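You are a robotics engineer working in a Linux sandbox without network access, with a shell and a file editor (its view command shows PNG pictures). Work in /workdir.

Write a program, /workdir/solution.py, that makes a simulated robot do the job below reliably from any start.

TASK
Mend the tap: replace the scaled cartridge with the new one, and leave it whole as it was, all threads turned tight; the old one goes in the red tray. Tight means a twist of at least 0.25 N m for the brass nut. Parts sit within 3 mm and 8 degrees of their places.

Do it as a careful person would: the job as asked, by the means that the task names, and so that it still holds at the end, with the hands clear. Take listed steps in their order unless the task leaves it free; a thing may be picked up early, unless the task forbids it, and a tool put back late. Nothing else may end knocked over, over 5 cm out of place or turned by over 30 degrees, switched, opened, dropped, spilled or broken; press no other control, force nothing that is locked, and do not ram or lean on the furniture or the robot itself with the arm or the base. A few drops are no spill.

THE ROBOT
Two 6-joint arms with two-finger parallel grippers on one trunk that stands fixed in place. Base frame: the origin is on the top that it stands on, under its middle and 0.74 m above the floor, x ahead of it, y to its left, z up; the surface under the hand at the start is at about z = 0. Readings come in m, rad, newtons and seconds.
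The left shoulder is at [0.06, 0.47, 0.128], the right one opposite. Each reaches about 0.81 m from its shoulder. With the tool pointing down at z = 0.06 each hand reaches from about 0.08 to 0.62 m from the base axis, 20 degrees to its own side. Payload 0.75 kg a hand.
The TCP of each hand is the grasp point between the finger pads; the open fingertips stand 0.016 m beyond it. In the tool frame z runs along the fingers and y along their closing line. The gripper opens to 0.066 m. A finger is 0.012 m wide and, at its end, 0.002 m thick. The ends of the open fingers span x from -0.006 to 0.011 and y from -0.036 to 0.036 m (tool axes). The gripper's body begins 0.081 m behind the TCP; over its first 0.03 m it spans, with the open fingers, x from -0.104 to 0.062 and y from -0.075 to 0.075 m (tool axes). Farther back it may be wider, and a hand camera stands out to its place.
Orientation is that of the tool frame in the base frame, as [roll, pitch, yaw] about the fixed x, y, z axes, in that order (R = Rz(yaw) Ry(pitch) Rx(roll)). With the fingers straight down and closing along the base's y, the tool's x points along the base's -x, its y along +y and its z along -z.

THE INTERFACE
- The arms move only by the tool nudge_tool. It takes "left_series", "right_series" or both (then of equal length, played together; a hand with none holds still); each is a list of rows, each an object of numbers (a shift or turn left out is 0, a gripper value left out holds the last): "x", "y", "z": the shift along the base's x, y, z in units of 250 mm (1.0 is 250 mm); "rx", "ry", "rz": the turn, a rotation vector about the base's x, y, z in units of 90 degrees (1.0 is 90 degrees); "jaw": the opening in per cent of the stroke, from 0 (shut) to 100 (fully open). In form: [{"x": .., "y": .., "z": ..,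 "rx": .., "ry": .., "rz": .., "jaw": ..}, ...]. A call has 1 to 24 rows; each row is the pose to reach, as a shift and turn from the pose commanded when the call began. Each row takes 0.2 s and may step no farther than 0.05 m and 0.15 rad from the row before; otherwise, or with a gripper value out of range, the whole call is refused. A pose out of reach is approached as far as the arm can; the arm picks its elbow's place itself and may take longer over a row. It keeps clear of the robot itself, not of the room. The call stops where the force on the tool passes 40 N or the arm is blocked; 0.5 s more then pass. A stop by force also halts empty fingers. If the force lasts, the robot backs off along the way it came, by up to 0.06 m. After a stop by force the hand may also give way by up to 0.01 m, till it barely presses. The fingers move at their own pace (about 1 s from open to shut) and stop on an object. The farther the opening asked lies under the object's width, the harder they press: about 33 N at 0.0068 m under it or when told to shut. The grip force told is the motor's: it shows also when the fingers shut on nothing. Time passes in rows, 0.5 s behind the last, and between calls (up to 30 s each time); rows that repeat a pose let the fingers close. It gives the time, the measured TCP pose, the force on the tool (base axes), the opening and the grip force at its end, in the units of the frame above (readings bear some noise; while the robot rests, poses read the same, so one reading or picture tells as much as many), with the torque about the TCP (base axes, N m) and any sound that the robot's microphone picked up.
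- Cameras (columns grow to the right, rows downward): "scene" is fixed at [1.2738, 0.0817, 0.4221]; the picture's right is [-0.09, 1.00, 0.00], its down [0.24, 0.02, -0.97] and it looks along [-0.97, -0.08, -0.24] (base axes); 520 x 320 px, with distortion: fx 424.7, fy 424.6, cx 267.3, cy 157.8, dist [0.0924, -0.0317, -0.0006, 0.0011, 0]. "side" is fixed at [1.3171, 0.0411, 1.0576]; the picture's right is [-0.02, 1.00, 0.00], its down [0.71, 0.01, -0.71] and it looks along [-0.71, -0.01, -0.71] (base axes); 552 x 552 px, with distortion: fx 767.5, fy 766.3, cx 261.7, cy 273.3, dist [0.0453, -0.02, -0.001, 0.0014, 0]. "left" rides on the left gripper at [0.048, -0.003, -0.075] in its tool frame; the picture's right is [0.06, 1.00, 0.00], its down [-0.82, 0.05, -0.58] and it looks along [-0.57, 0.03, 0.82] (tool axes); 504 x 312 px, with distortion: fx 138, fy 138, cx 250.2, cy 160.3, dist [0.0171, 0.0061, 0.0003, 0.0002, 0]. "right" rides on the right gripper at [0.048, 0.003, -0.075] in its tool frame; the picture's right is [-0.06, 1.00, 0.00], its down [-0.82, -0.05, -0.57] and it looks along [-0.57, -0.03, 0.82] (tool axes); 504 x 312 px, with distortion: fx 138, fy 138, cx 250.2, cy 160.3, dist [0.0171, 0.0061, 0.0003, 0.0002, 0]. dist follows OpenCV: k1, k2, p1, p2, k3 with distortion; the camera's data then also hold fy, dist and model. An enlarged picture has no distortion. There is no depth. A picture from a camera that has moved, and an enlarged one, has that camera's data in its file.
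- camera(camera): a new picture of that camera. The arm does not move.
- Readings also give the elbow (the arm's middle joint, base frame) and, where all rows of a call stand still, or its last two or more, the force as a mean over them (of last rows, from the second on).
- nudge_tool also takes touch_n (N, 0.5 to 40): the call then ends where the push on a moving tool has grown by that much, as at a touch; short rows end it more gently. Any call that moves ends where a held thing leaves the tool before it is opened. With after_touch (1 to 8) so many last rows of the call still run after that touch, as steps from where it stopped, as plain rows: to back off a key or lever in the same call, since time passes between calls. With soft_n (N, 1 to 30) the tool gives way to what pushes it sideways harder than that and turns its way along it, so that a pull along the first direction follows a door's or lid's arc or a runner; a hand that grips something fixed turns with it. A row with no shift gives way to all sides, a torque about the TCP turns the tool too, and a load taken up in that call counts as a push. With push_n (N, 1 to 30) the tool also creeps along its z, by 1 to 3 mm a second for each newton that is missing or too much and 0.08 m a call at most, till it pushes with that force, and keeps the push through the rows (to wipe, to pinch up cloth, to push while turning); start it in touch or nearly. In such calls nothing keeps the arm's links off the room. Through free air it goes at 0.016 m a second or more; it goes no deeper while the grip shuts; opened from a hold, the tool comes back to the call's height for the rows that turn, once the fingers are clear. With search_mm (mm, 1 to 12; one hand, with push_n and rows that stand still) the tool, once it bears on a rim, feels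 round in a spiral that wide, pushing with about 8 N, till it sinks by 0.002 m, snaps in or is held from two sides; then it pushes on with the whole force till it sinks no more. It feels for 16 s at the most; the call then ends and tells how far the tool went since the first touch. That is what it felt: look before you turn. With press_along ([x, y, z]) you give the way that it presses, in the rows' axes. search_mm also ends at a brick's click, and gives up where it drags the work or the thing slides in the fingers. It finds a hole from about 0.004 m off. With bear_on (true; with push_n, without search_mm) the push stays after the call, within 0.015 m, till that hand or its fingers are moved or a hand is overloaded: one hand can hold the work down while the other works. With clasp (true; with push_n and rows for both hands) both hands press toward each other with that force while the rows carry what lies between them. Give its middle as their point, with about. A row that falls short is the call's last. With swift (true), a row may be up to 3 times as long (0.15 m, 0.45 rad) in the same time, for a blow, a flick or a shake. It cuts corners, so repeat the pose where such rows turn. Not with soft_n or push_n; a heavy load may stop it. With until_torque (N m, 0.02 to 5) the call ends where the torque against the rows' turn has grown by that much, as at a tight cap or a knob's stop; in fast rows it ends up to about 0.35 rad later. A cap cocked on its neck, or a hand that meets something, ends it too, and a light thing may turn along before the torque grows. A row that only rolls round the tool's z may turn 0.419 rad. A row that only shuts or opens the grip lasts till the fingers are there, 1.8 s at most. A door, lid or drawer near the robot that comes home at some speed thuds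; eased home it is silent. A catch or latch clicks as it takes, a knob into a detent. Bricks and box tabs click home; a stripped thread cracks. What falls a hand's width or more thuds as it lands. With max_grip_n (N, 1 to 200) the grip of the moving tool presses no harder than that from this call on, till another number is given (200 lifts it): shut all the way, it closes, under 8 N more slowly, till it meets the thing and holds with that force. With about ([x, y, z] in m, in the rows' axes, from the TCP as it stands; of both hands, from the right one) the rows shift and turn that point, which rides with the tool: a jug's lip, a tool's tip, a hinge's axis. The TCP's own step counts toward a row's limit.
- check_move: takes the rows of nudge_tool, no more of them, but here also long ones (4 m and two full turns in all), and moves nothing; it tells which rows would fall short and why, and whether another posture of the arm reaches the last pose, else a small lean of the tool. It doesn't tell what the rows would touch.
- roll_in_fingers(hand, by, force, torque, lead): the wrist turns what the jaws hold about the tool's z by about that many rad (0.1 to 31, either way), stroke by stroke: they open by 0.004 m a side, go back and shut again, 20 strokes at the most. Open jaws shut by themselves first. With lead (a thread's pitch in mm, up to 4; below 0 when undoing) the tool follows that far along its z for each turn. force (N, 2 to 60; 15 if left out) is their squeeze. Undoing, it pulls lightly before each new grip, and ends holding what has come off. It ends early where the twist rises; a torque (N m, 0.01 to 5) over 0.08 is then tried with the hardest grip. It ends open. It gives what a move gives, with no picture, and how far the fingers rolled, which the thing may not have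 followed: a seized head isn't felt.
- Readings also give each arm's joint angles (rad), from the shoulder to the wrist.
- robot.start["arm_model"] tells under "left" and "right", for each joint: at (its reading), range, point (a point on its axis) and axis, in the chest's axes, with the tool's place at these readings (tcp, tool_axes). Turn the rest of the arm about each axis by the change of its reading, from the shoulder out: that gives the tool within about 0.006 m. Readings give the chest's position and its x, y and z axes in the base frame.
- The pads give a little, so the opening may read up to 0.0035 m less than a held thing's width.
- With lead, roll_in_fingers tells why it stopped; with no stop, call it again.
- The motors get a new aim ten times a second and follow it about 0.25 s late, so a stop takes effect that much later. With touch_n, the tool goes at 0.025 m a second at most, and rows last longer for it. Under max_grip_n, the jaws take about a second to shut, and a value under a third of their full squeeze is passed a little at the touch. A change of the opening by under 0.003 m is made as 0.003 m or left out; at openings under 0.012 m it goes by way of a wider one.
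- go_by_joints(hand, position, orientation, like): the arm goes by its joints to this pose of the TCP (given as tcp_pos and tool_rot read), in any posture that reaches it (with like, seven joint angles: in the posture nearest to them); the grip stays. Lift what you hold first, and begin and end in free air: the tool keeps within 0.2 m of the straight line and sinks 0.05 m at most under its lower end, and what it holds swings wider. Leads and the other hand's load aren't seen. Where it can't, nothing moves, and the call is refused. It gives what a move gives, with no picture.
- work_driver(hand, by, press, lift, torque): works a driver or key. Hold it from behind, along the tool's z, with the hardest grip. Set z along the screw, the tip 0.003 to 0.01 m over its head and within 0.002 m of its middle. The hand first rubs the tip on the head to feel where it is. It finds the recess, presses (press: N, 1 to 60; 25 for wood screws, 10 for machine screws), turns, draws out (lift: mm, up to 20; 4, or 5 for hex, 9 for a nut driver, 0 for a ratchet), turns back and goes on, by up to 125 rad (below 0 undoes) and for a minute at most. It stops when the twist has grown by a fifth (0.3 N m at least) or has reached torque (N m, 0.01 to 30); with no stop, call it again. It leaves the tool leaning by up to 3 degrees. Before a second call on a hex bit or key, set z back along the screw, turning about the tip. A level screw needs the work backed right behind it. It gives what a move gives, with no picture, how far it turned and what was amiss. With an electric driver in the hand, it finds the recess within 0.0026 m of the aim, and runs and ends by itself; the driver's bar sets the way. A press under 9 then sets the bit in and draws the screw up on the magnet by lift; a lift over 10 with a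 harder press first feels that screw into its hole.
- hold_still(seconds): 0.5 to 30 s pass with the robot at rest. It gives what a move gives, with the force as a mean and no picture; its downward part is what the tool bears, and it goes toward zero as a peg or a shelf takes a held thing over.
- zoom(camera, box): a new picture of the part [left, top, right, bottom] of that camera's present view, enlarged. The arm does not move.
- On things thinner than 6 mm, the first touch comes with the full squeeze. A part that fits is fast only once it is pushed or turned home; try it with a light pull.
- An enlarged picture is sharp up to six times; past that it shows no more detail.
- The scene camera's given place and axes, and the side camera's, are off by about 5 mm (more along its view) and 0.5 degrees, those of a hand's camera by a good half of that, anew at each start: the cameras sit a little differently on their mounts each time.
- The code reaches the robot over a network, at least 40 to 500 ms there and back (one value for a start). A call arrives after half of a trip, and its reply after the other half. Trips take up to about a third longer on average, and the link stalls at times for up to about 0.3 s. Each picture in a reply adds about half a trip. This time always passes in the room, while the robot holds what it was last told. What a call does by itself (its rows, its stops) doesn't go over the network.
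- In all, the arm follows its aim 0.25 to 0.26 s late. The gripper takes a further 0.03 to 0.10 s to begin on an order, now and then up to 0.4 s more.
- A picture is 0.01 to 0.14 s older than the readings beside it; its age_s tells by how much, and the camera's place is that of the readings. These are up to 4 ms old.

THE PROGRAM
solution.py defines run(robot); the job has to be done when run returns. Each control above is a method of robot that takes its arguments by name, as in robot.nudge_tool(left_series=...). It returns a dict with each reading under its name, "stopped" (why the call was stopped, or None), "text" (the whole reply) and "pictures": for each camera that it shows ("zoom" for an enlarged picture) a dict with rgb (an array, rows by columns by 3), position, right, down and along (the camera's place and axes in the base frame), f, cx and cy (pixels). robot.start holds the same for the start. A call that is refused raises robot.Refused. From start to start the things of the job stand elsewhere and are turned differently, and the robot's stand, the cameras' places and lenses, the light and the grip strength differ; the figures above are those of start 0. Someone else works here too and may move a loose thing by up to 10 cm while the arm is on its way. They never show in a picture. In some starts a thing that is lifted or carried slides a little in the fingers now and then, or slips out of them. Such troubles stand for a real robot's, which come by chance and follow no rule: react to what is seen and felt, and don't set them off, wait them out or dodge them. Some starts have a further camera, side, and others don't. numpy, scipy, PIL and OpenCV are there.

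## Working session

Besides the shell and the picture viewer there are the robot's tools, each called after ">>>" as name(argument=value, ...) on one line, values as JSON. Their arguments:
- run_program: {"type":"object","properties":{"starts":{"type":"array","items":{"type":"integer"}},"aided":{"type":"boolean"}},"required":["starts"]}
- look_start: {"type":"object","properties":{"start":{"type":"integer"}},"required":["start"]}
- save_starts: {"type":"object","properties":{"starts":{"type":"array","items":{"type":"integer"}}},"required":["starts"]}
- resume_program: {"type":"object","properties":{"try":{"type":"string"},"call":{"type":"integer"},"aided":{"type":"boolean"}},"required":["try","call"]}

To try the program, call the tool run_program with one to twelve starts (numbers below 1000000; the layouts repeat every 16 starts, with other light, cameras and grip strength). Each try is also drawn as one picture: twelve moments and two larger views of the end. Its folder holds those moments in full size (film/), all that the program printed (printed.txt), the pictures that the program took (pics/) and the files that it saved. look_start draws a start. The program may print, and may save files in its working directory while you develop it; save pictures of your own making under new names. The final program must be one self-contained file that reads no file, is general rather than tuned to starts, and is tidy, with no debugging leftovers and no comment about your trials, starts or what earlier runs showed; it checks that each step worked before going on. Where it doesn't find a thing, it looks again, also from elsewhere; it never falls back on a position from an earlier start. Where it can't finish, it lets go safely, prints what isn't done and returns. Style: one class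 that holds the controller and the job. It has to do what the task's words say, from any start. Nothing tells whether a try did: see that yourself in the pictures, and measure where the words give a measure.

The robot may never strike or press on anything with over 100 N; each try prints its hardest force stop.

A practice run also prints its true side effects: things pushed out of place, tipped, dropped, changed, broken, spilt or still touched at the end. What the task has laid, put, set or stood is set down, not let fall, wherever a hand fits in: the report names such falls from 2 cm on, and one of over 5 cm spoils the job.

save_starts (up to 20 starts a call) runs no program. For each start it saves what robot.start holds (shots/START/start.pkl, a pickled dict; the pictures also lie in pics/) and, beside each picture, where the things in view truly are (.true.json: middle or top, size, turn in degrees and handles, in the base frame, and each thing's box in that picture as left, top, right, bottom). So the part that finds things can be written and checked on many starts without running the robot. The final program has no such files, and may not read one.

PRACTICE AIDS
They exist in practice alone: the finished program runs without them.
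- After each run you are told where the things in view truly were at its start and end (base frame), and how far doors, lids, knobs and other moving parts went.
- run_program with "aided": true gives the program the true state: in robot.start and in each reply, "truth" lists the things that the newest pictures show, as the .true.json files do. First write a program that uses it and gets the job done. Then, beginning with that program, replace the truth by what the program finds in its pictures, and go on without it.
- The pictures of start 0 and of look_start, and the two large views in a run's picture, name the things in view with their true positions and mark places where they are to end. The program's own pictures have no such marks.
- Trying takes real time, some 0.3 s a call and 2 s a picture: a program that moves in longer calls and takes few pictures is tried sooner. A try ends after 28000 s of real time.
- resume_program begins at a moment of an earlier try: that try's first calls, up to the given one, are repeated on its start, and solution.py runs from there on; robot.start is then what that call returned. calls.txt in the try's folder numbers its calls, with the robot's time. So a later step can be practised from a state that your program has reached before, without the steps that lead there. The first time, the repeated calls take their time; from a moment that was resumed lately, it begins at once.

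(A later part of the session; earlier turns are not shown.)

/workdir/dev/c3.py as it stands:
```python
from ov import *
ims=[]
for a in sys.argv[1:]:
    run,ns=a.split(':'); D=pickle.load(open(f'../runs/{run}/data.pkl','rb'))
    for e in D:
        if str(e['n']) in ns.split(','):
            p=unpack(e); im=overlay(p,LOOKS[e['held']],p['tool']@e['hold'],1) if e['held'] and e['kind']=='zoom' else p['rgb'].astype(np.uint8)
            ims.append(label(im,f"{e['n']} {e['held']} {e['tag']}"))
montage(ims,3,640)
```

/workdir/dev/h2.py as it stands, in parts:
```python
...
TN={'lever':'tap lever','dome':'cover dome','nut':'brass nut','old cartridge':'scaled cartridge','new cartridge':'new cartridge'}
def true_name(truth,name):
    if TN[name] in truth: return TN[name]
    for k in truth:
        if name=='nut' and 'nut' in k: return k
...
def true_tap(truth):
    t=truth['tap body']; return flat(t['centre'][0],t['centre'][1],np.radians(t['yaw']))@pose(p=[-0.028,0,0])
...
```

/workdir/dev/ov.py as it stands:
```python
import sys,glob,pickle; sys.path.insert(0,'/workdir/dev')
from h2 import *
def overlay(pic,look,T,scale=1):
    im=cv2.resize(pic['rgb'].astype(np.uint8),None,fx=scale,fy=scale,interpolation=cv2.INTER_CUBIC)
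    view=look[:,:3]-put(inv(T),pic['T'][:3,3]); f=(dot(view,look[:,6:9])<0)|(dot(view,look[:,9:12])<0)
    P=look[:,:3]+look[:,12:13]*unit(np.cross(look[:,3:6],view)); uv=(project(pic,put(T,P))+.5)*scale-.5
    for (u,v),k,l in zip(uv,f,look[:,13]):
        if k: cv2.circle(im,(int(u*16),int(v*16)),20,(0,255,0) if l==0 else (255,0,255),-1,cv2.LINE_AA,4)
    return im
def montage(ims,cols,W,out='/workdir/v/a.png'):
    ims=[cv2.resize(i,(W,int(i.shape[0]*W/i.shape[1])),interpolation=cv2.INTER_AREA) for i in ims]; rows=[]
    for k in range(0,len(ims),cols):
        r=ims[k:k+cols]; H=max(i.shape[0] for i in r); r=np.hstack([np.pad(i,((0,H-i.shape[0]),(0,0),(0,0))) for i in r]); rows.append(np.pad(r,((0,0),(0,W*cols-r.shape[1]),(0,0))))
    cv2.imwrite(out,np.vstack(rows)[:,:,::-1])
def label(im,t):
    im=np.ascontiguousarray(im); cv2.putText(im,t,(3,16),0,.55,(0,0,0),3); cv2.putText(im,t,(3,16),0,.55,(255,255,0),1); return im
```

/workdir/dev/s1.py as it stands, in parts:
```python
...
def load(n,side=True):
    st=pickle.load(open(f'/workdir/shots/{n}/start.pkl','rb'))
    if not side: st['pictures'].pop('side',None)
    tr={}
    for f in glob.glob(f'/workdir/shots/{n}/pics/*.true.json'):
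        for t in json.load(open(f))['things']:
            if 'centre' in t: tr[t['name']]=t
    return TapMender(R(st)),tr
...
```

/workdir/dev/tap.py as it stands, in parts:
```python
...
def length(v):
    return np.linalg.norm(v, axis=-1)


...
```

>>> run_program(starts=[4,8,10,11,12,13,23,17], aided=true)

```text
start 4: the program ran to its end; ended at 692 s after 424 calls; force stops 0; side effects: none; picture: runs/029_start4/film.png
truly, at the start (base frame, m): new cartridge middle [0.303, -0.01, 0.039], turned 111.0 degrees; cover dome middle [0.453, -0.092, 0.104], turned 135.0 degrees; tap lever middle [0.427, -0.066, 0.14], turned 135.0 degrees; red tray top [0.559, -0.233, 0.012], turned 135.0 degrees; tap leaflet middle [0.179, -0.222, 0.133], turned 132.0 degrees; tap body middle [0.433, -0.072, 0.054], turned 135.0 degrees; blue work mat middle [0.445, -0.078, 0.004], turned 135.0 degrees; red tray middle [0.559, -0.233, 0.018], turned 135.0 degrees
truly, at the end (base frame, m): new cartridge middle [0.454, -0.091, 0.105], turned 135.0 degrees; cover dome middle [0.453, -0.092, 0.104], turned -160.0 degrees; tap lever middle [0.427, -0.066, 0.14], turned 137.0 degrees; scaled cartridge middle [0.559, -0.233, 0.043], turned 105.0 degrees; red tray top [0.559, -0.233, 0.012], turned 135.0 degrees; tap leaflet middle [0.179, -0.222, 0.133], turned 132.0 degrees; charcoal towel middle [0.089, -0.709, 0.408], its own corners [[0.239, -0.838, 0.268], [-0.034, -0.573, 0.265], [-0.056, -0.581, 0.271], [0.202, -0.849, 0.265]], 9% lying open; yellow t-shirt middle [0.348, -0.652, 0.036], its own corners (two of the hem, then the upper outer ends) [[0.398, -0.581, 0.006], [0.357, -0.649, 0.005], [0.244, -0.616, 0.005], [0.441, -0.664, 0.005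]], the middle of its top edge [0.265, -0.696, 0.006], 20% lying open; tap body middle [0.434, -0.071, 0.054], turned 135.0 degrees; washing tub middle [0.342, -0.645, 0.043], turned 135.0 degrees; red tray middle [0.559, -0.233, 0.018], turned 135.0 degrees
[0 0s] leaflet err [2.1 0.3] 0.2
[11 27s] leaflet err [-0.9  0.6] -0.2
[279 469s] examine dome 1.00 upright at [-89.4  73.5] 151 err [-3.4  0.4  0. ] WRONG
[282 471s] examine dome 1.00 upright at [-89.4  73.5] 151 err [-2.1  1.4 -0. ] WRONG
[417 682s] TEXT nudge_tool ['heard: snap']
The tap is mended.
[424 692s] end; cpu 29 s

start 8: the program ran to its end; ended at 421 s after 218 calls; force stops 0; side effects: none; picture: runs/029_start8/film.png
truly, at the start (base frame, m): new cartridge middle [0.344, 0.16, 0.039], turned 40.0 degrees; cover dome middle [0.453, -0.092, 0.104], turned 135.0 degrees; tap lever middle [0.427, -0.066, 0.14], turned 135.0 degrees; red tray top [0.559, -0.233, 0.012], turned 135.0 degrees; tap leaflet middle [0.214, -0.208, 0.133], turned 131.0 degrees; tap body middle [0.433, -0.072, 0.054], turned 135.0 degrees; blue work mat middle [0.445, -0.078, 0.004], turned 135.0 degrees; red tray middle [0.559, -0.233, 0.018], turned 135.0 degrees
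truly, at the end (base frame, m): new cartridge middle [0.413, -0.006, 0.039], turned 44.0 degrees; cover dome middle [0.306, -0.051, 0.024], turned 135.0 degrees; brass nut middle [0.31, 0.027, 0.018], turned 62.0 degrees; tap lever middle [0.236, 0.055, 0.026], turned 77.0 degrees; scaled cartridge middle [0.561, -0.237, 0.043], turned 105.0 degrees; red tray top [0.559, -0.233, 0.012], turned 135.0 degrees; tap leaflet middle [0.214, -0.208, 0.133], turned 131.0 degrees; charcoal towel middle [0.089, -0.709, 0.408], its own corners [[0.239, -0.838, 0.268], [-0.034, -0.573, 0.265], [-0.056, -0.581, 0.271], [0.202, -0.849, 0.265]], 9% lying open; yellow t-shirt middle [0.348, -0.652, 0.036], its own corners (two of the hem, then the upper outer ends) [[0.398, -0.581, 0.006], [0.357, -0.649, 0.005], [0.244, -0.616, 0.005], [0.441, -0.664, 0.005]], the middle of its top edge [0.265, -0.696, 0.006], 20% lying open; tap body middle [0.433, -0.072, 0.054], turned 135.0 degrees; washing tub middle [0.342, -0.645, 0.043], turned 135.0 degrees; red tray middle [0.559, -0.233, 0.018], turned 135.0 degrees
[0 0s] leaflet err [-0.9  0.4] 0.5
[10 27s] leaflet err [-1.9  0.8] 0.4
[13 34s] examine new cartridge 0.00 lying at [-83.5  36.1] -79 err [ 140.5 -337.1   16.1] (elsewhere) FALSE
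[20 54s] examine new cartridge 1.00 upright at [ 255.  -101.1] -95 err [-0.5 -2.7  1.9] WRONG
[36 104s] examine new cartridge 1.00 upright at [ 255.  -101.1] -95 err [-4.   1.   1.2] WRONG
[39 107s] examine new cartridge 1.00 upright at [ 255.  -101.1] -95 err [-3.7  0.9  0. ] WRONG
[204 373s] STOP nudge_tool stopped in row 4 (right hand): the held thing left the tool; the commanded pose is now the
the new cartridge slipped out of the fingers; trying again
[208 378s] examine new cartridge 0.00 lying at [-139.9   -6.3] 166 err [ 142.6 -180.8  -12.6] (elsewhere) FALSE
Stopped: no hand can get at the new cartridge. Not done: fit the new cartridge, turn it to its key, put the nut on, tighten the nut, put the dome on, put the lever on, pr
[218 421s] end; cpu 58 s

start 10: the program ran to its end; ended at 896 s after 518 calls; force stops 0; side effects: none; picture: runs/029_start10/film.png
truly, at the start (base frame, m): new cartridge middle [0.331, 0.025, 0.039], turned -37.0 degrees; cover dome middle [0.453, -0.092, 0.104], turned 135.0 degrees; tap lever middle [0.427, -0.066, 0.14], turned 135.0 degrees; red tray top [0.559, -0.233, 0.012], turned 135.0 degrees; tap leaflet middle [0.206, -0.248, 0.133], turned 131.0 degrees; tap body middle [0.433, -0.072, 0.054], turned 135.0 degrees; blue work mat middle [0.445, -0.078, 0.004], turned 135.0 degrees; red tray middle [0.559, -0.233, 0.018], turned 135.0 degrees
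truly, at the end (base frame, m): new cartridge middle [0.457, -0.095, 0.105], turned 135.0 degrees; cover dome middle [0.457, -0.096, 0.104], turned 104.0 degrees; brass nut middle [0.457, -0.095, 0.102], turned -33.0 degrees; tap lever middle [0.431, -0.069, 0.14], turned 134.0 degrees; scaled cartridge middle [0.561, -0.234, 0.043], turned 105.0 degrees; red tray top [0.56, -0.235, 0.012], turned 135.0 degrees; tap leaflet middle [0.206, -0.248, 0.133], turned 131.0 degrees; charcoal towel middle [0.089, -0.709, 0.408], its own corners [[0.239, -0.838, 0.268], [-0.034, -0.573, 0.265], [-0.056, -0.581, 0.271], [0.202, -0.849, 0.265]], 9% lying open; yellow t-shirt middle [0.348, -0.652, 0.036], its own corners (two of the hem, then the upper outer ends) [[0.398, -0.581, 0.006], [0.357, -0.649, 0.005], [0.244, -0.616, 0.005], [0.441, -0.664, 0.005]], the middle of its top edge [0.265, -0.696, 0.006], 20% lying open; tap body middle [0.437, -0.075, 0.054], turned 135.0 degrees; washing tub middle [0.342, -0.645, 0.043], turned 135.0 degrees; red tray middle [0.56, -0.235, 0.018], turned 135.0 degrees
[0 0s] leaflet err [9.3 3. ] 6.2
[11 29s] leaflet err [9.6 2.3] 6.0
[65 144s] STOP nudge_tool stopped in row 10 (right hand): the held thing left the tool; the commanded pose is now th
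the lever slipped out of the fingers; trying again
the fingers didn't get the dome; trying again
the fingers didn't get the dome; trying again
the fingers didn't get the dome; trying again
the fingers didn't get the dome; trying again
the fingers didn't get the dome; trying again
the fingers didn't get the dome; trying again
the fingers didn't get the dome; trying again
the fingers didn't get the new cartridge; trying again
[437 736s] examine lever 0.00 upright at [-179.2    4.9] -80 err [ 242.6 -101.5   48.8] (elsewhere) FALSE
[438 736s] examine lever 0.00 upright at [-136.3   -9.7] 61 err [ 222.5  -60.8 -170.1] (elsewhere) FALSE
[443 750s] examine lever 0.00 upright at [-202.5   60.8] -77 err [ 219.6 -157.7   52.3] (elsewhere) FALSE
[445 750s] examine lever 0.00 upright at [-187.1  -13.4] -6 err [261.1 -94.3 123.1] (elsewhere) FALSE
[446 750s] examine lever 0.00 upright at [-136.3   52.7] -175 err [ 178.4 -105.2  -46.1] (elsewhere) FALSE
[451 766s] examine lever 0.00 upright at [-141.1   -8.5] 85 err [ 225.2  -64.9 -146.1] (elsewhere) FALSE
[453 766s] examine lever 0.00 upright at [-196.7   -9.6] 84 err [ 265.4 -103.2 -146.8] (elsewhere) FALSE
[457 779s] examine lever 0.00 upright at [-143.6   56.2] -81 err [ 181.2 -112.7   48. ] (elsewhere) FALSE
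[458 779s] examine lever 0.00 upright at [-142.9  -11.6] 83 err [ 228.6  -64.1 -147.9] (elsewhere) FALSE
[460 779s] examine lever 0.00 upright at [-224.5   81.1] -3 err [ 221.1 -187.4  126.2] (elsewhere) FALSE
[477 824s] examine lever 1.00 upright at [ 64.4 104. ] -129 err [-3.  -1.6 -0.4] WRONG
[511 885s] TEXT nudge_tool ['heard: snap']
The tap is mended.
[518 896s] end; cpu 58 s

start 11: the program ran to its end; ended at 665 s after 420 calls; force stops 0; side effects: none; picture: runs/029_start11/film.png
truly, at the start (base frame, m): new cartridge middle [0.448, 0.07, 0.039], turned 86.0 degrees; cover dome middle [0.453, -0.092, 0.104], turned 135.0 degrees; tap lever middle [0.427, -0.066, 0.14], turned 135.0 degrees; red tray top [0.559, -0.233, 0.012], turned 135.0 degrees; tap leaflet middle [0.189, -0.217, 0.133], turned 136.0 degrees; tap body middle [0.433, -0.072, 0.054], turned 135.0 degrees; blue work mat middle [0.445, -0.078, 0.004], turned 135.0 degrees; red tray middle [0.559, -0.233, 0.018], turned 135.0 degrees
truly, at the end (base frame, m): new cartridge middle [0.452, -0.092, 0.105], turned -45.0 degrees; cover dome middle [0.453, -0.092, 0.104], turned 74.0 degrees; tap lever middle [0.337, 0.041, 0.026], turned 57.0 degrees; scaled cartridge middle [0.559, -0.234, 0.043], turned 104.0 degrees; red tray top [0.559, -0.233, 0.012], turned 135.0 degrees; tap leaflet middle [0.189, -0.217, 0.133], turned 136.0 degrees; charcoal towel middle [0.089, -0.709, 0.408], its own corners [[0.239, -0.838, 0.268], [-0.033, -0.573, 0.265], [-0.055, -0.581, 0.271], [0.202, -0.849, 0.265]], 9% lying open; yellow t-shirt middle [0.348, -0.652, 0.036], its own corners (two of the hem, then the upper outer ends) [[0.398, -0.581, 0.006], [0.357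, -0.649, 0.005], [0.244, -0.616, 0.005], [0.441, -0.664, 0.005]], the middle of its top edge [0.265, -0.696, 0.006], 20% lying open; tap body middle [0.433, -0.072, 0.054], turned 135.0 degrees; washing tub middle [0.342, -0.645, 0.043], turned 135.0 degrees; red tray middle [0.559, -0.233, 0.018], turned 135.0 degrees
[0 0s] leaflet err [-2.1  0.4] -0.3
[10 25s] leaflet err [-1.8 -0.5] -0.6
[16 32s] examine new cartridge 1.00 upright at [ 117.8 -111. ] -49 err [ 4.8  3.  -1.3] WRONG
the fingers didn't get the new cartridge; trying again
the fingers didn't get the new cartridge; trying again
the fingers didn't get the new cartridge; trying again
the fingers didn't get the new cartridge; trying again
the lever isn't where it was; trying again
Stopped: no hand can get at the lever. Not done: put the lever on, press the lever home, take the hands away.
[420 665s] end; cpu 38 s

start 12: the program ran to its end; ended at 210 s after 113 calls; force stops 0; side effects: none; picture: runs/029_start12/film.png
truly, at the start (base frame, m): new cartridge middle [0.331, 0.147, 0.039], turned 65.0 degrees; cover dome middle [0.453, -0.092, 0.104], turned 135.0 degrees; tap lever middle [0.427, -0.066, 0.14], turned 135.0 degrees; red tray top [0.559, -0.233, 0.012], turned 135.0 degrees; tap leaflet middle [0.196, -0.209, 0.133], turned 140.0 degrees; tap body middle [0.433, -0.072, 0.054], turned 135.0 degrees; blue work mat middle [0.445, -0.078, 0.004], turned 135.0 degrees; red tray middle [0.559, -0.233, 0.018], turned 135.0 degrees
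truly, at the end (base frame, m): new cartridge middle [0.309, -0.066, 0.039], turned -16.0 degrees; cover dome middle [0.453, -0.092, 0.104], turned 135.0 degrees; tap lever middle [0.463, 0.068, 0.018], turned 172.0 degrees; scaled cartridge middle [0.453, -0.092, 0.105], turned 135.0 degrees; red tray top [0.559, -0.233, 0.012], turned 135.0 degrees; tap leaflet middle [0.199, -0.208, 0.133], turned 140.0 degrees; charcoal towel middle [0.089, -0.709, 0.408], its own corners [[0.239, -0.838, 0.268], [-0.034, -0.573, 0.265], [-0.055, -0.581, 0.271], [0.202, -0.849, 0.265]], 9% lying open; yellow t-shirt middle [0.348, -0.652, 0.036], its own corners (two of the hem, then the upper outer ends) [[0.398, -0.581, 0.006], [0.357, -0.649, 0.005], [0.244, -0.616, 0.005], [0.441, -0.664, 0.005]], the middle of its top edge [0.265, -0.696, 0.006], 20% lying open; tap body middle [0.433, -0.072, 0.054], turned 135.0 degrees; washing tub middle [0.342, -0.645, 0.043], turned 135.0 degrees; red tray middle [0.559, -0.233, 0.018], turned 135.0 degrees
[0 0s] leaflet err [-0.5 -3.9] 1.8
[11 29s] leaflet err [-1.4 -2.1] 1.6
[48 107s] STOP nudge_tool stopped in row 6 (right hand): the held thing left the tool; the commanded pose is now the
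the lever slipped out of the fingers; trying again
[58 122s] TEXT nudge_tool ['the right upper arm leant on something, up to 12 N']
the fingers didn't get the lever; trying again
[59 125s] TEXT nudge_tool ['the right upper arm leant on something, up to 12 N']
[66 134s] TEXT nudge_tool ['the right upper arm leant on something, up to 17 N']
the fingers didn't get the lever; trying again
[67 137s] TEXT nudge_tool ['the right upper arm leant on something, up to 16 N']
the fingers didn't get the lever; trying again
[84 162s] TEXT nudge_tool ['the right upper arm leant on something, up to 11 N']
the fingers didn't get the lever; trying again
[85 165s] TEXT nudge_tool ['the right upper arm leant on something, up to 10 N']
[94 177s] TEXT nudge_tool ['the right upper arm leant on something, up to 7 N']
the fingers didn't get the lever; trying again
[95 180s] TEXT nudge_tool ['the right upper arm leant on something, up to 7 N']
the fingers didn't get the lever; trying again
[111 203s] TEXT nudge_tool ['the right upper arm leant on something, up to 16 N']
the fingers didn't get the lever; trying again
Stopped: it went amiss too often. Not done: take the lever off, take the dome off, take the nut off, put the old cartridge in the tray, fit the new cartridge, turn it to 
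[112 207s] TEXT nudge_tool ['the right upper arm leant on something, up to 16 N']
[113 210s] end; cpu 24 s

start 13: the program ran to its end; ended at 730 s after 453 calls; force stops 0; side effects: none; picture: runs/029_start13/film.png
truly, at the start (base frame, m): new cartridge middle [0.344, 0.043, 0.039], turned -31.0 degrees; cover dome middle [0.453, -0.092, 0.104], turned 135.0 degrees; tap lever middle [0.427, -0.066, 0.14], turned 135.0 degrees; red tray top [0.559, -0.233, 0.012], turned 135.0 degrees; tap leaflet middle [0.298, -0.248, 0.133], turned 135.0 degrees; tap body middle [0.433, -0.072, 0.054], turned 135.0 degrees; blue work mat middle [0.445, -0.078, 0.004], turned 135.0 degrees; red tray middle [0.559, -0.233, 0.018], turned 135.0 degrees
truly, at the end (base frame, m): new cartridge middle [0.452, -0.093, 0.105], turned -45.0 degrees; cover dome middle [0.452, -0.093, 0.104], turned 135.0 degrees; tap lever middle [0.427, -0.067, 0.14], turned 134.0 degrees; scaled cartridge middle [0.56, -0.235, 0.043], turned 105.0 degrees; red tray top [0.559, -0.234, 0.012], turned 135.0 degrees; tap leaflet middle [0.298, -0.248, 0.133], turned 135.0 degrees; charcoal towel middle [0.089, -0.709, 0.408], its own corners [[0.239, -0.838, 0.268], [-0.034, -0.573, 0.265], [-0.056, -0.581, 0.271], [0.202, -0.849, 0.265]], 9% lying open; yellow t-shirt middle [0.348, -0.652, 0.036], its own corners (two of the hem, then the upper outer ends) [[0.398, -0.581, 0.006], [0.357, -0.649, 0.005], [0.244, -0.616, 0.005], [0.441, -0.664, 0.005]], the middle of its top edge [0.265, -0.696, 0.006], 20% lying open; washing tub middle [0.342, -0.645, 0.043], turned 135.0 degrees; tap body middle [0.432, -0.073, 0.054], turned 135.0 degrees; red tray middle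 [0.559, -0.234, 0.018], turned 135.0 degrees
[0 0s] leaflet err [-2.  -0.8] -0.1
[10 25s] leaflet err [-3.6  0.8] -0.5
[361 595s] examine dome 1.00 upright at [112.1  62.9] -30 err [-2.4  1.3 -0. ] WRONG
[364 597s] examine dome 1.00 upright at [112.1  62.9] -30 err [-2.8  0.7 -0. ] WRONG
[411 669s] examine lever 1.00 upright at [208.4  60.6] -60 err [ 1.2 -2.5  0.7] WRONG
[446 720s] TEXT nudge_tool ['heard: snap']
The tap is mended.
[453 730s] end; cpu 32 s

start 23: the program ran to its end; ended at 704 s after 425 calls; force stops 0; side effects: none; picture: runs/029_start23/film.png
truly, at the start (base frame, m): new cartridge middle [0.408, 0.084, 0.039], turned 116.0 degrees; cover dome middle [0.453, -0.092, 0.104], turned 135.0 degrees; tap lever middle [0.427, -0.066, 0.14], turned 135.0 degrees; red tray top [0.559, -0.233, 0.012], turned 135.0 degrees; tap leaflet middle [0.205, -0.2, 0.133], turned 135.0 degrees; tap body middle [0.433, -0.072, 0.054], turned 135.0 degrees; blue work mat middle [0.445, -0.078, 0.004], turned 135.0 degrees; red tray middle [0.559, -0.233, 0.018], turned 135.0 degrees
truly, at the end (base frame, m): new cartridge middle [0.452, -0.092, 0.105], turned 136.0 degrees; cover dome middle [0.454, -0.092, 0.104], turned 134.0 degrees; tap lever middle [0.429, -0.065, 0.14], turned 132.0 degrees; scaled cartridge middle [0.558, -0.234, 0.043], turned 104.0 degrees; red tray top [0.559, -0.233, 0.012], turned 135.0 degrees; tap leaflet middle [0.191, -0.222, 0.133], turned 131.0 degrees; charcoal towel middle [0.089, -0.709, 0.408], its own corners [[0.239, -0.838, 0.268], [-0.034, -0.573, 0.265], [-0.055, -0.582, 0.27], [0.202, -0.849, 0.265]], 9% lying open; tap body middle [0.433, -0.072, 0.054], turned 135.0 degrees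; yellow t-shirt middle [0.348, -0.652, 0.036], its own corners (two of the hem, then the upper outer ends) [[0.398, -0.581, 0.006], [0.357, -0.649, 0.005], [0.244, -0.616, 0.005], [0.441, -0.664, 0.005]], the middle of its top edge [0.265, -0.696, 0.006], 20% lying open; washing tub middle [0.342, -0.645, 0.043], turned 135.0 degrees; red tray middle [0.559, -0.233, 0.018], turned 135.0 degrees
9.6  77.4] 31 err [-0.8  2.5  1. ] WRONG
[385 644s] TEXT nudge_tool ['hardest press of base, trunk or arm so far: 43 N']
[386 646s] TEXT nudge_tool ['hardest press of base, trunk or arm so far: 43 N']
[387 648s] TEXT nudge_tool ['hardest press of base, trunk or arm so far: 43 N']
[388 649s] TEXT nudge_tool ['hardest press of base, trunk or arm so far: 43 N']
[390 654s] TEXT nudge_tool ['hardest press of base, trunk or arm so far: 43 N']
[391 658s] TEXT nudge_tool ['hardest press of base, trunk or arm so far: 43 N']
[394 660s] TEXT nudge_tool ['hardest press of base, trunk or arm so far: 43 N']
[395 661s] TEXT nudge_tool ['hardest press of base, trunk or arm so far: 43 N']
[396 663s] TEXT nudge_tool ['hardest press of base, trunk or arm so far: 43 N']
[399 665s] TEXT nudge_tool ['hardest press of base, trunk or arm so far: 43 N']
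[400 666s] TEXT nudge_tool ['hardest press of base, trunk or arm so far: 43 N']
[401 668s] TEXT nudge_tool ['hardest press of base, trunk or arm so far: 43 N']
[402 670s] TEXT nudge_tool ['hardest press of base, trunk or arm so far: 43 N']
[403 671s] TEXT nudge_tool ['hardest press of base, trunk or arm so far: 43 N']
[404 672s] TEXT nudge_tool ['hardest press of base, trunk or arm so far: 43 N']
[405 674s] TEXT nudge_tool ['hardest press of base, trunk or arm so far: 43 N']
[406 675s] TEXT nudge_tool ['hardest press of base, trunk or arm so far: 43 N']
[407 677s] TEXT nudge_tool ['hardest press of base, trunk or arm so far: 43 N']
[408 678s] TEXT nudge_tool ['hardest press of base, trunk or arm so far: 43 N']
[409 680s] TEXT nudge_tool ['hardest press of base, trunk or arm so far: 43 N']
[413 684s] TEXT nudge_tool ['hardest press of base, trunk or arm so far: 43 N']
[414 687s] TEXT nudge_tool ['hardest press of base, trunk or arm so far: 43 N']
[415 688s] TEXT nudge_tool ['hardest press of base, trunk or arm so far: 43 N']
[416 690s] TEXT nudge_tool ['hardest press of base, trunk or arm so far: 43 N']
[417 691s] TEXT nudge_tool ['hardest press of base, trunk or arm so far: 43 N']
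[418 694s] TEXT nudge_tool ['heard: snap', 'hardest press of base, trunk or arm so far: 43 N']
[419 695s] TEXT nudge_tool ['hardest press of base, trunk or arm so far: 43 N']
[420 697s] TEXT nudge_tool ['hardest press of base, trunk or arm so far: 43 N']
[424 701s] TEXT nudge_tool ['hardest press of base, trunk or arm so far: 43 N']
[425 704s] TEXT nudge_tool ['hardest press of base, trunk or arm so far: 43 N']
The tap is mended.
[425 704s] end; cpu 33 s

start 17: the program ran to its end; ended at 587 s after 354 calls; force stops 0; side effects: none; picture: runs/029_start17/film.png
truly, at the start (base frame, m): new cartridge middle [0.308, 0.102, 0.039], turned -44.0 degrees; cover dome middle [0.453, -0.092, 0.104], turned 135.0 degrees; tap lever middle [0.427, -0.066, 0.14], turned 135.0 degrees; red tray top [0.559, -0.233, 0.012], turned 135.0 degrees; tap leaflet middle [0.172, -0.22, 0.133], turned 129.0 degrees; tap body middle [0.433, -0.072, 0.054], turned 135.0 degrees; blue work mat middle [0.445, -0.078, 0.004], turned 135.0 degrees; red tray middle [0.559, -0.233, 0.018], turned 135.0 degrees
truly, at the end (base frame, m): new cartridge middle [0.453, -0.092, 0.105], turned -44.0 degrees; cover dome middle [0.453, -0.093, 0.104], turned 143.0 degrees; tap lever middle [0.428, -0.066, 0.14], turned 133.0 degrees; scaled cartridge middle [0.559, -0.236, 0.043], turned 106.0 degrees; red tray top [0.559, -0.234, 0.012], turned 135.0 degrees; tap leaflet middle [0.172, -0.22, 0.133], turned 129.0 degrees; charcoal towel middle [0.089, -0.709, 0.408], its own corners [[0.239, -0.838, 0.268], [-0.034, -0.573, 0.265], [-0.056, -0.581, 0.271], [0.202, -0.849, 0.265]], 9% lying open; yellow t-shirt middle [0.348, -0.652, 0.036], its own corners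 (two of the hem, then the upper outer ends) [[0.398, -0.581, 0.006], [0.357, -0.649, 0.005], [0.244, -0.616, 0.005], [0.441, -0.664, 0.005]], the middle of its top edge [0.265, -0.696, 0.006], 20% lying open; tap body middle [0.433, -0.072, 0.054], turned 135.0 degrees; washing tub middle [0.342, -0.645, 0.043], turned 135.0 degrees; red tray middle [0.559, -0.234, 0.018], turned 135.0 degrees
[0 0s] leaflet err [-1.1 -5. ] 2.3
[11 28s] leaflet err [ 0.9 -1.3] 1.1
[278 473s] examine dome 1.00 upright at [203.4  55.2] 30 err [ 2.3  1.3 -0. ] WRONG
[314 526s] examine lever 1.00 upright at [116.4  80.2] 90 err [-2.6  1.9 -0.3] WRONG
[317 528s] examine lever 1.00 upright at [116.4  80.2] 90 err [-2.9  1.2 -0.1] WRONG
[347 576s] TEXT nudge_tool ['heard: snap']
The tap is mended.
[354 587s] end; cpu 28 s
```

```bash
cd /workdir/runs && cut -c1-190 029_start10/full.txt | sed -n '1,200p' | grep -v "^\[.*spin" | awk 'NR>=8 && NR<=52'; echo; grep -h "height" 029_start*/full.txt | cut -c1-90 | awk '{$1="";$2="";print}' | sort | awk '{printf "%s;", $0} END{print ""}' | sed 's/height //g; s/score //g; s/tilt /t/g; s/yaw /y/g'
```

```text
[14 36s] examine new cartridge 0.71 upright at [169.4   5.5] -80 err [-1.9 -0.9  1.9]
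[20 63s] reg  [ 7.8 -6.7  6.1] [(74, 101), (81, 77), (46, 57)]
[29 83s] examine new cartridge 0.77 upright at [170.4   3.1] -81 err [-0.9  1.5  0.9]
[32 86s] examine new cartridge 0.75 upright at [170.4   3. ] -79 err [-0.8  1.6  3.4]
[36 93s] closed on new cartridge l [170.7   3.4  71.9] tilt [-8.8 -1.5] hd 12 F [0.0, -0.8, -0.6] Mz -0.04 w 0.0078
[38 95s] hold new cartridge 0.30 d [0. 0.] 0.0 err before [-1.5 -0.6  0.7] after [-1.5 -0.6  0.7] tilt 0 est 0
[43 108s] hold new cartridge 0.31 d [0. 0.] 0.0 err before [ 0.9 -0.1  1.9] after [ 0.9 -0.1  1.9] tilt 2 est 0
[44 110s] let go new cartridge l [203.9   1.5  71.1] tilt [7.6 4.4] hd -150 F [1.0, -1.6, 0.4] Mz 0.01 w 0.0078
[47 115s]    plate err [2.6 0.4] 0.3 yaw 135.0
[47 115s] ===== take_off lever
[56 130s] height lever -1.2 score 0.54 true 0.5 tilt 0 yaw 0.0
[62 139s] closed on lever r [ -0.4   0.6 140.7] tilt [-0.2  0.4] hd 180 F [3.0, 3.0, 6.0] Mz 0.03 w 0.0452
[63 141s] TEXT nudge_tool ['heard: pop']
[64 141s] hold lever 0.45 d [-0.4  0.3] 1.1 err before [ 0.1 -0.2  0.4] after [-0.7 -0.2  0. ] tilt 1 est 1
[65 144s] STOP nudge_tool stopped in row 10 (right hand): the held thing left the tool; the commanded pose is now th
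the lever slipped out of the fingers; trying again
[65 144s]    plate err [3.5 0.6] 0.3 yaw 135.0
[65 144s] ===== take_off dome
[71 152s] height dome 0.0 score 0.49 true 0.0 tilt 0 yaw 0.0
[79 165s] closed on dome r [ 14.4  -2.3 161.8] tilt [  0.9 -10.9] hd -89 F [-1.2, -1.1, -0.5] Mz 0.01 w 0.0659
the fingers didn't get the dome; trying again
[89 184s] closed on dome r [ 12.6  -0.9 158.6] tilt [  0.9 -10.3] hd -89 F [0.0, 0.0, -0.1] Mz 0.02 w 0.0655
the fingers didn't get the dome; trying again
[99 199s] closed on dome r [  9.    0.4 158.3] tilt [  0.5 -10.3] hd -89 F [-0.8, -1.5, -1.2] Mz -0.02 w 0.0659
the fingers didn't get the dome; trying again
[109 214s] closed on dome r [  4.5  -2.9 154.3] tilt [ -0.  -10.4] hd -90 F [4.0, 3.1, 1.6] Mz 0.0 w 0.0655
the fingers didn't get the dome; trying again
[119 232s] closed on dome r [ -6.    0.7 153.8] tilt [-0.6 -9.8] hd -91 F [-0.2, 0.7, 1.9] Mz 0.02 w 0.0659
the fingers didn't get the dome; trying again
[129 250s] closed on dome r [-10.7   1.7 146.7] tilt [-0.5 -8.8] hd -90 F [0.2, 2.4, 1.3] Mz 0.01 w 0.0659
the fingers didn't get the dome; trying again
[139 268s] closed on dome r [ -0.7   2.  137.2] tilt [-0.2 -8. ] hd -90 F [-6.3, 1.4, 0.3] Mz -0.02 w 0.0659
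the fingers didn't get the dome; trying again
[147 280s] closed on dome r [ -0.7   3.3 108.4] tilt [-0.1 -8.1] hd -90 F [0.4, 1.8, 0.0] Mz -0.01 w 0.0554
[150 284s] hold dome 0.69 d [-2.7  0.1] -3.7 err before [ 0.4  0.5 -0.3] after [-1.2  0.5 -0.3] tilt 0 est 3
[154 292s] hold dome 0.74 d [ 1.  -0.6] 2.2 err before [-1.2  0.2 -0.5] after [-0.8  0.2 -1. ] tilt 4 est 2
[155 294s] let go dome r [145.3  77.6  29.2] tilt [ 0.  -6.8] hd -90 F [2.7, 3.0, -0.7] Mz 0.0 w 0.0554
[158 298s]    plate err [1.  3.1] 0.5 yaw 135.0
[158 298s] ===== take_off nut
[164 307s] height nut -1.6 score 0.72 true 0.0 tilt 0 yaw 0.0
[213 399s] closed on nut r [  0.5   1.8 110.2] tilt [-0.1 -8.5] hd -90 F [-0.3, 0.0, -0.5] Mz 0.02 w 0.0491
[216 403s] hold nut 0.85 d [ 0.1 -1.7] -0.6 err before [0.5 1.  0.3] after [ 0.8  1.  -1.4] tilt 0 est 0
[220 411s] hold nut 0.95 d [-0.2  0.8] -0.3 err before [ 0.1  0.  -1.8] after [-0.1  0.  -1. ] tilt 0 est 0
[221 413s] let go nut r [237.8  75.6  26.3] tilt [ 3.9 -7.2] hd -61 F [-1.2, -4.1, 11.0] Mz -0.07 w 0.0488
[224 418s]    plate err [1.4 2.6] 0.5 yaw 135.0

  dome -0.4 0.58 true 0.0 t0 y0.0;  dome -0.5 0.64 true 0.0 t0 y-61.0;  dome 0.0 0.49 true 0.0 t0 y0.0;  dome 0.2 0.49 true 0.0 t0 y-295.0;  dome 0.2 0.52 true 0.0 t0 y-1.0;  dome 0.2 0.59 true 0.0 t0 y0.0;  dome 0.2 0.61 true 0.0 t0 y0.0;  dome 0.2 0.65 true 0.0 t0 y0.0;  dome 0.3 0.58 true 0.0 t0 y-30.0;  dome 0.5 0.67 true 0.0 t0 y0.0;  dome 1.3 0.45 true 0.0 t0 y8.0;  dome 1.3 0.53 true 0.0 t0 y0.0;  dome 1.7 0.50 true 0.0 t0 y0.0;  lever -0.1 0.50 true 0.5 t0 y-2.0;  lever -0.2 0.53 true 1.5 t0 y-1.0;  lever -0.3 0.46 true 1.5 t0 y-1.0;  lever -0.3 0.60 true 0.5 t0 y0.0;  lever -0.3 0.60 true 0.5 t0 y0.0;  lever -0.4 0.53 true 0.5 t0 y0.0;  lever -0.6 0.63 true 0.5 t0 y0.0;  lever -0.7 0.51 true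 0.5 t0 y0.0;  lever -1.1 0.58 true 0.5 t0 y0.0;  lever -1.2 0.53 true 0.5 t0 y-1.0;  lever -1.2 0.54 true 0.5 t0 y0.0;  lever -1.2 0.56 true 0.5 t0 y0.0;  lever -1.3 0.66 true 0.5 t0 y2.0;  lever -1.8 0.45 true 1.5 t0 y-3.0;  lever -1.8 0.52 true 0.5 t0 y-1.0;  lever -2.8 0.46 true 0.5 t0 y-3.0;  lever -3.5 0.39 true 1.5 t0 y-2.0;  lever 0.1 0.65 true 1.5 t0 y2.0;  new cartridge -0.5 0.43 true 0.0 t0 y-180.0;  new cartridge -0.6 0.48 true 0.0 t0 y0.0;  new cartridge -0.8 0.41 true 0.0 t0 y-180.0;  new cartridge -1.3 0.44 true 0.0 t0 y0.0;  new cartridge 0.2 0.47 true 0.0 t0 y-179.0;  new cartridge 0.2 0.53 true 0.0 t0 y1.0;  new cartridge 2.1 0.41 true 4.0 t6 y-90.0;  new cartridge 2.6 0.48 true 4.0 t4 y-90.0;  new cartridge 3.0 0.50 true 4.0 t0 y-90.0;  new cartridge 3.6 0.50 true 4.0 t0 y-90.0;  new cartridge 5.7 0.39 true 9.0 t10 y-90.0;  new cartridge 5.9 0.37 true 9.0 t10 y-90.0;  new cartridge 5.9 0.37 true 9.0 t10 y-90.0;  new cartridge 5.9 0.38 true 9.0 t10 y-90.0;  nut -0.1 0.70 true 0.0 t0 y0.0;  nut -0.1 0.71 true 0.0 t0 y36.0;  nut -0.4 0.74 true 0.0 t0 y0.0;  nut -0.6 0.65 true 0.0 t0 y-168.0;  nut -0.7 0.72 true 0.0 t0 y0.0;  nut -0.8 0.69 true 0.0 t0 y20.0;  nut -1.2 0.68 true 0.0 t0 y-115.0;  nut -1.6 0.72 true 0.0 t0 y0.0;  nut 0.0 0.66 true 0.0 t0 y0.0;  nut 0.1 0.68 true 0.0 t0 y0.0;  nut 0.4 0.60 true 0.0 t0 y-32.0;  nut 0.5 0.65 true 0.0 t0 y-56.0;  nut 0.7 0.72 true 0.0 t0 y0.0;  nut 3.4 0.79 true 4.0 t0 y-125.0;  nut 3.7 0.74 true 4.0 t0 y-135.0;  nut 3.7 0.77 true 4.0 t0 y39.0;  nut 4.3 0.75 true 4.0 t0 y44.0;  nut 4.5 0.72 true 4.0 t0 y-315.0;  nut 4.7 0.78 true 4.0 t0 y44.0;  old cartridge -0.2 0.49 true 0.0 t0 y0.0;  old cartridge -0.4 0.43 true 0.0 t0 y0.0;  old cartridge -0.6 0.52 true 0.0 t0 y0.0;  old cartridge -0.8 0.56 true 0.0 t0 y0.0;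  old cartridge -1.4 0.51 true 0.0 t0 y1.0;  old cartridge 0.2 0.48 true 0.0 t0 y0.0;  old cartridge 0.7 0.60 true 0.0 t0 y0.0;
```

```bash
cd /workdir/dev && cat > c5.py <<'EOF'
from ov import *
# c5 run:n0-n1  -> truth of parts in the tap frame after these calls (from the saved pictures)
for a in sys.argv[1:]:
    run,ns=a.split(':'); n0,n1=map(int,ns.split('-')); last={}
    for e in pickle.load(open(f'../runs/{run}/data.pkl','rb')):
        if n0<=e['n']<=n1:
            for nm in TN:
                k=true_name(e['truth'],nm)
                if k and k in e['fresh']:
                    t=e['truth'][k]; v=(tuple((put(inv(true_tap(e['truth'])),t['centre'])*1e3).round().astype(int).tolist()),round((t['yaw']-e['truth']['tap body']['yaw']+180)%360-180),t['tilt'])
                    if nm not in last or length(np.subtract(v[0],last[nm][0]))>2.5 or abs(v[2]-last[nm][2])>2: print(run,e['n'],e['pic']['camera'],nm,v); last[nm]=v
EOF
python3 c5.py 029_start10:62-150 029_start12:45-60 029_start8:196-218; grep -A6 "TEXT.*pop" ../runs/029_start12/full.txt | cut -c1-160 | head -12;  sed -n '/put_on new/,$p' ../runs/029_start8/full.txt | cut -c1-160; python3 c3.py 029_start10:70,71,74 029_start12:54,56,57 029_start8:203,207,208
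```

```text
029_start10 64 right lever ((36, 1, 159), 0, 1)
029_start10 64 right dome ((0, 0, 104), 0, 0)
029_start10 64 right new cartridge ((204, 2, 39), 30, 0)
029_start10 68 right lever ((34, 6, 116), -1, 61)
029_start10 69 scene nut ((0, 0, 102), 0, 0)
029_start10 69 scene old cartridge ((0, 0, 105), 0, 0)
029_start10 81 right lever ((29, 3, 118), 2, 65)
029_start10 91 right lever ((34, 1, 115), 1, 60)
029_start10 111 right lever ((28, 0, 119), -2, 69)
029_start10 121 right lever ((24, -1, 121), -24, 77)
029_start10 131 right lever ((10, -2, 131), -5, 51)
029_start10 131 right new cartridge ((207, 4, 39), 30, 0)
029_start10 133 right lever ((18, 0, 134), -26, 74)
029_start10 141 right lever ((40, 74, 34), -128, 14)
029_start10 150 right dome ((-2, 0, 165), 0, 0)
029_start12 51 right lever ((106, -120, 18), 37, 0)
029_start12 51 right dome ((0, 0, 104), 0, 0)
029_start12 51 right nut ((0, 0, 102), 0, 0)
029_start12 51 right old cartridge ((0, 0, 105), 0, 0)
029_start12 51 right new cartridge ((120, 83, 39), -151, 0)
029_start8 196 right lever ((257, 49, 26), -58, 0)
029_start8 196 right dome ((133, 75, 24), 0, 0)
029_start8 196 right nut ((185, 17, 18), -73, 0)
029_start8 196 right new cartridge ((206, -57, 39), -91, 0)
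029_start8 202 right new cartridge ((205, -55, 50), -96, 0)
029_start8 207 right old cartridge ((-179, 26, 43), -30, 0)
029_start8 207 right new cartridge ((89, -33, 39), -91, 0)
[47 105s] TEXT nudge_tool ['heard: pop']
[47 105s] closed on lever r [ -0.6  -0.6 144. ] tilt [-0.2 -0.2] hd -0 F [4.4, 3.6, 6.2] Mz -0.02 w 0.0453
[48 107s] STOP nudge_tool stopped in row 6 (right hand): the held thing left the tool; the commanded pose is now the
the lever slipped out of the fingers; trying again
[58 122s] TEXT nudge_tool ['the right upper arm leant on something, up to 12 N']
[58 122s] closed on lever r [ -0.3   0.  176.9] tilt [-0.2 -0.6] hd 0 F [3.2, 2.6, 2.6] Mz -0.01 w 0.066
the fingers didn't get the lever; trying again
[189 348s] ===== put_on new cartridge
[193 356s] examine new cartridge 0.72 upright at [205.1 -56.5] -97 err [ 0.7 -0.9 -5.7]
[196 358s] examine new cartridge 0.65 upright at [205.  -56.5] -95 err [ 0.8 -0.9 -4. ]
[200 365s] closed on new cartridge r [204.1 -52.7  67.9] tilt [ -2.1 -24.7] hd -95 F [-1.2, -2.2, -0.4] Mz 0.0 w 0.0078
[202 367s] hold new cartridge 0.43 d [ 2.9 -2. ] 2.8 err before [-1.1 -1.1  0.1] after [ 0.4 -1.1 -1.3] tilt 0 est 3
[204 373s] STOP nudge_tool stopped in row 4 (right hand): the held thing left the tool; the commanded pose is now the
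the new cartridge slipped out of the fingers; trying again
[207 378s] reg BAD [ 0.4 -0.3 -2.7] [(32, 77), (12, 52), (34, 33)]
[208 378s] examine new cartridge 0.00 lying at [-139.9   -6.3] 166 err [ 142.6 -180.8  -12.6] (elsewhere) FALSE
[209 378s] examine new cartridge 0.30 lying at [-104.8   24.6] -96 err [  95.9 -177.6   -4.8] (elsewhere)
[210 378s] examine new cartridge 0.29 upright at [186.1  23. ] -133 err [-107.9   29.9  -42.1] (elsewhere)
[211 378s] examine new cartridge 0.25 lying at [-294.4 -212.5] -175 err [ 397.8 -145.2    6.1] (elsewhere)
[214 398s] reg BAD [-0.1  0.3  0.8] [(51, 86), (0, 49), (11, 60)]
[215 398s] examine new cartridge 0.75 upright at [ 88.8 -32.3] -91 err [-0.1 -0.2  0.3]
Stopped: no hand can get at the new cartridge. Not done: fit the new cartridge, turn it to its key, put the nut on, tighten the nut, put the dome on, put the le
```

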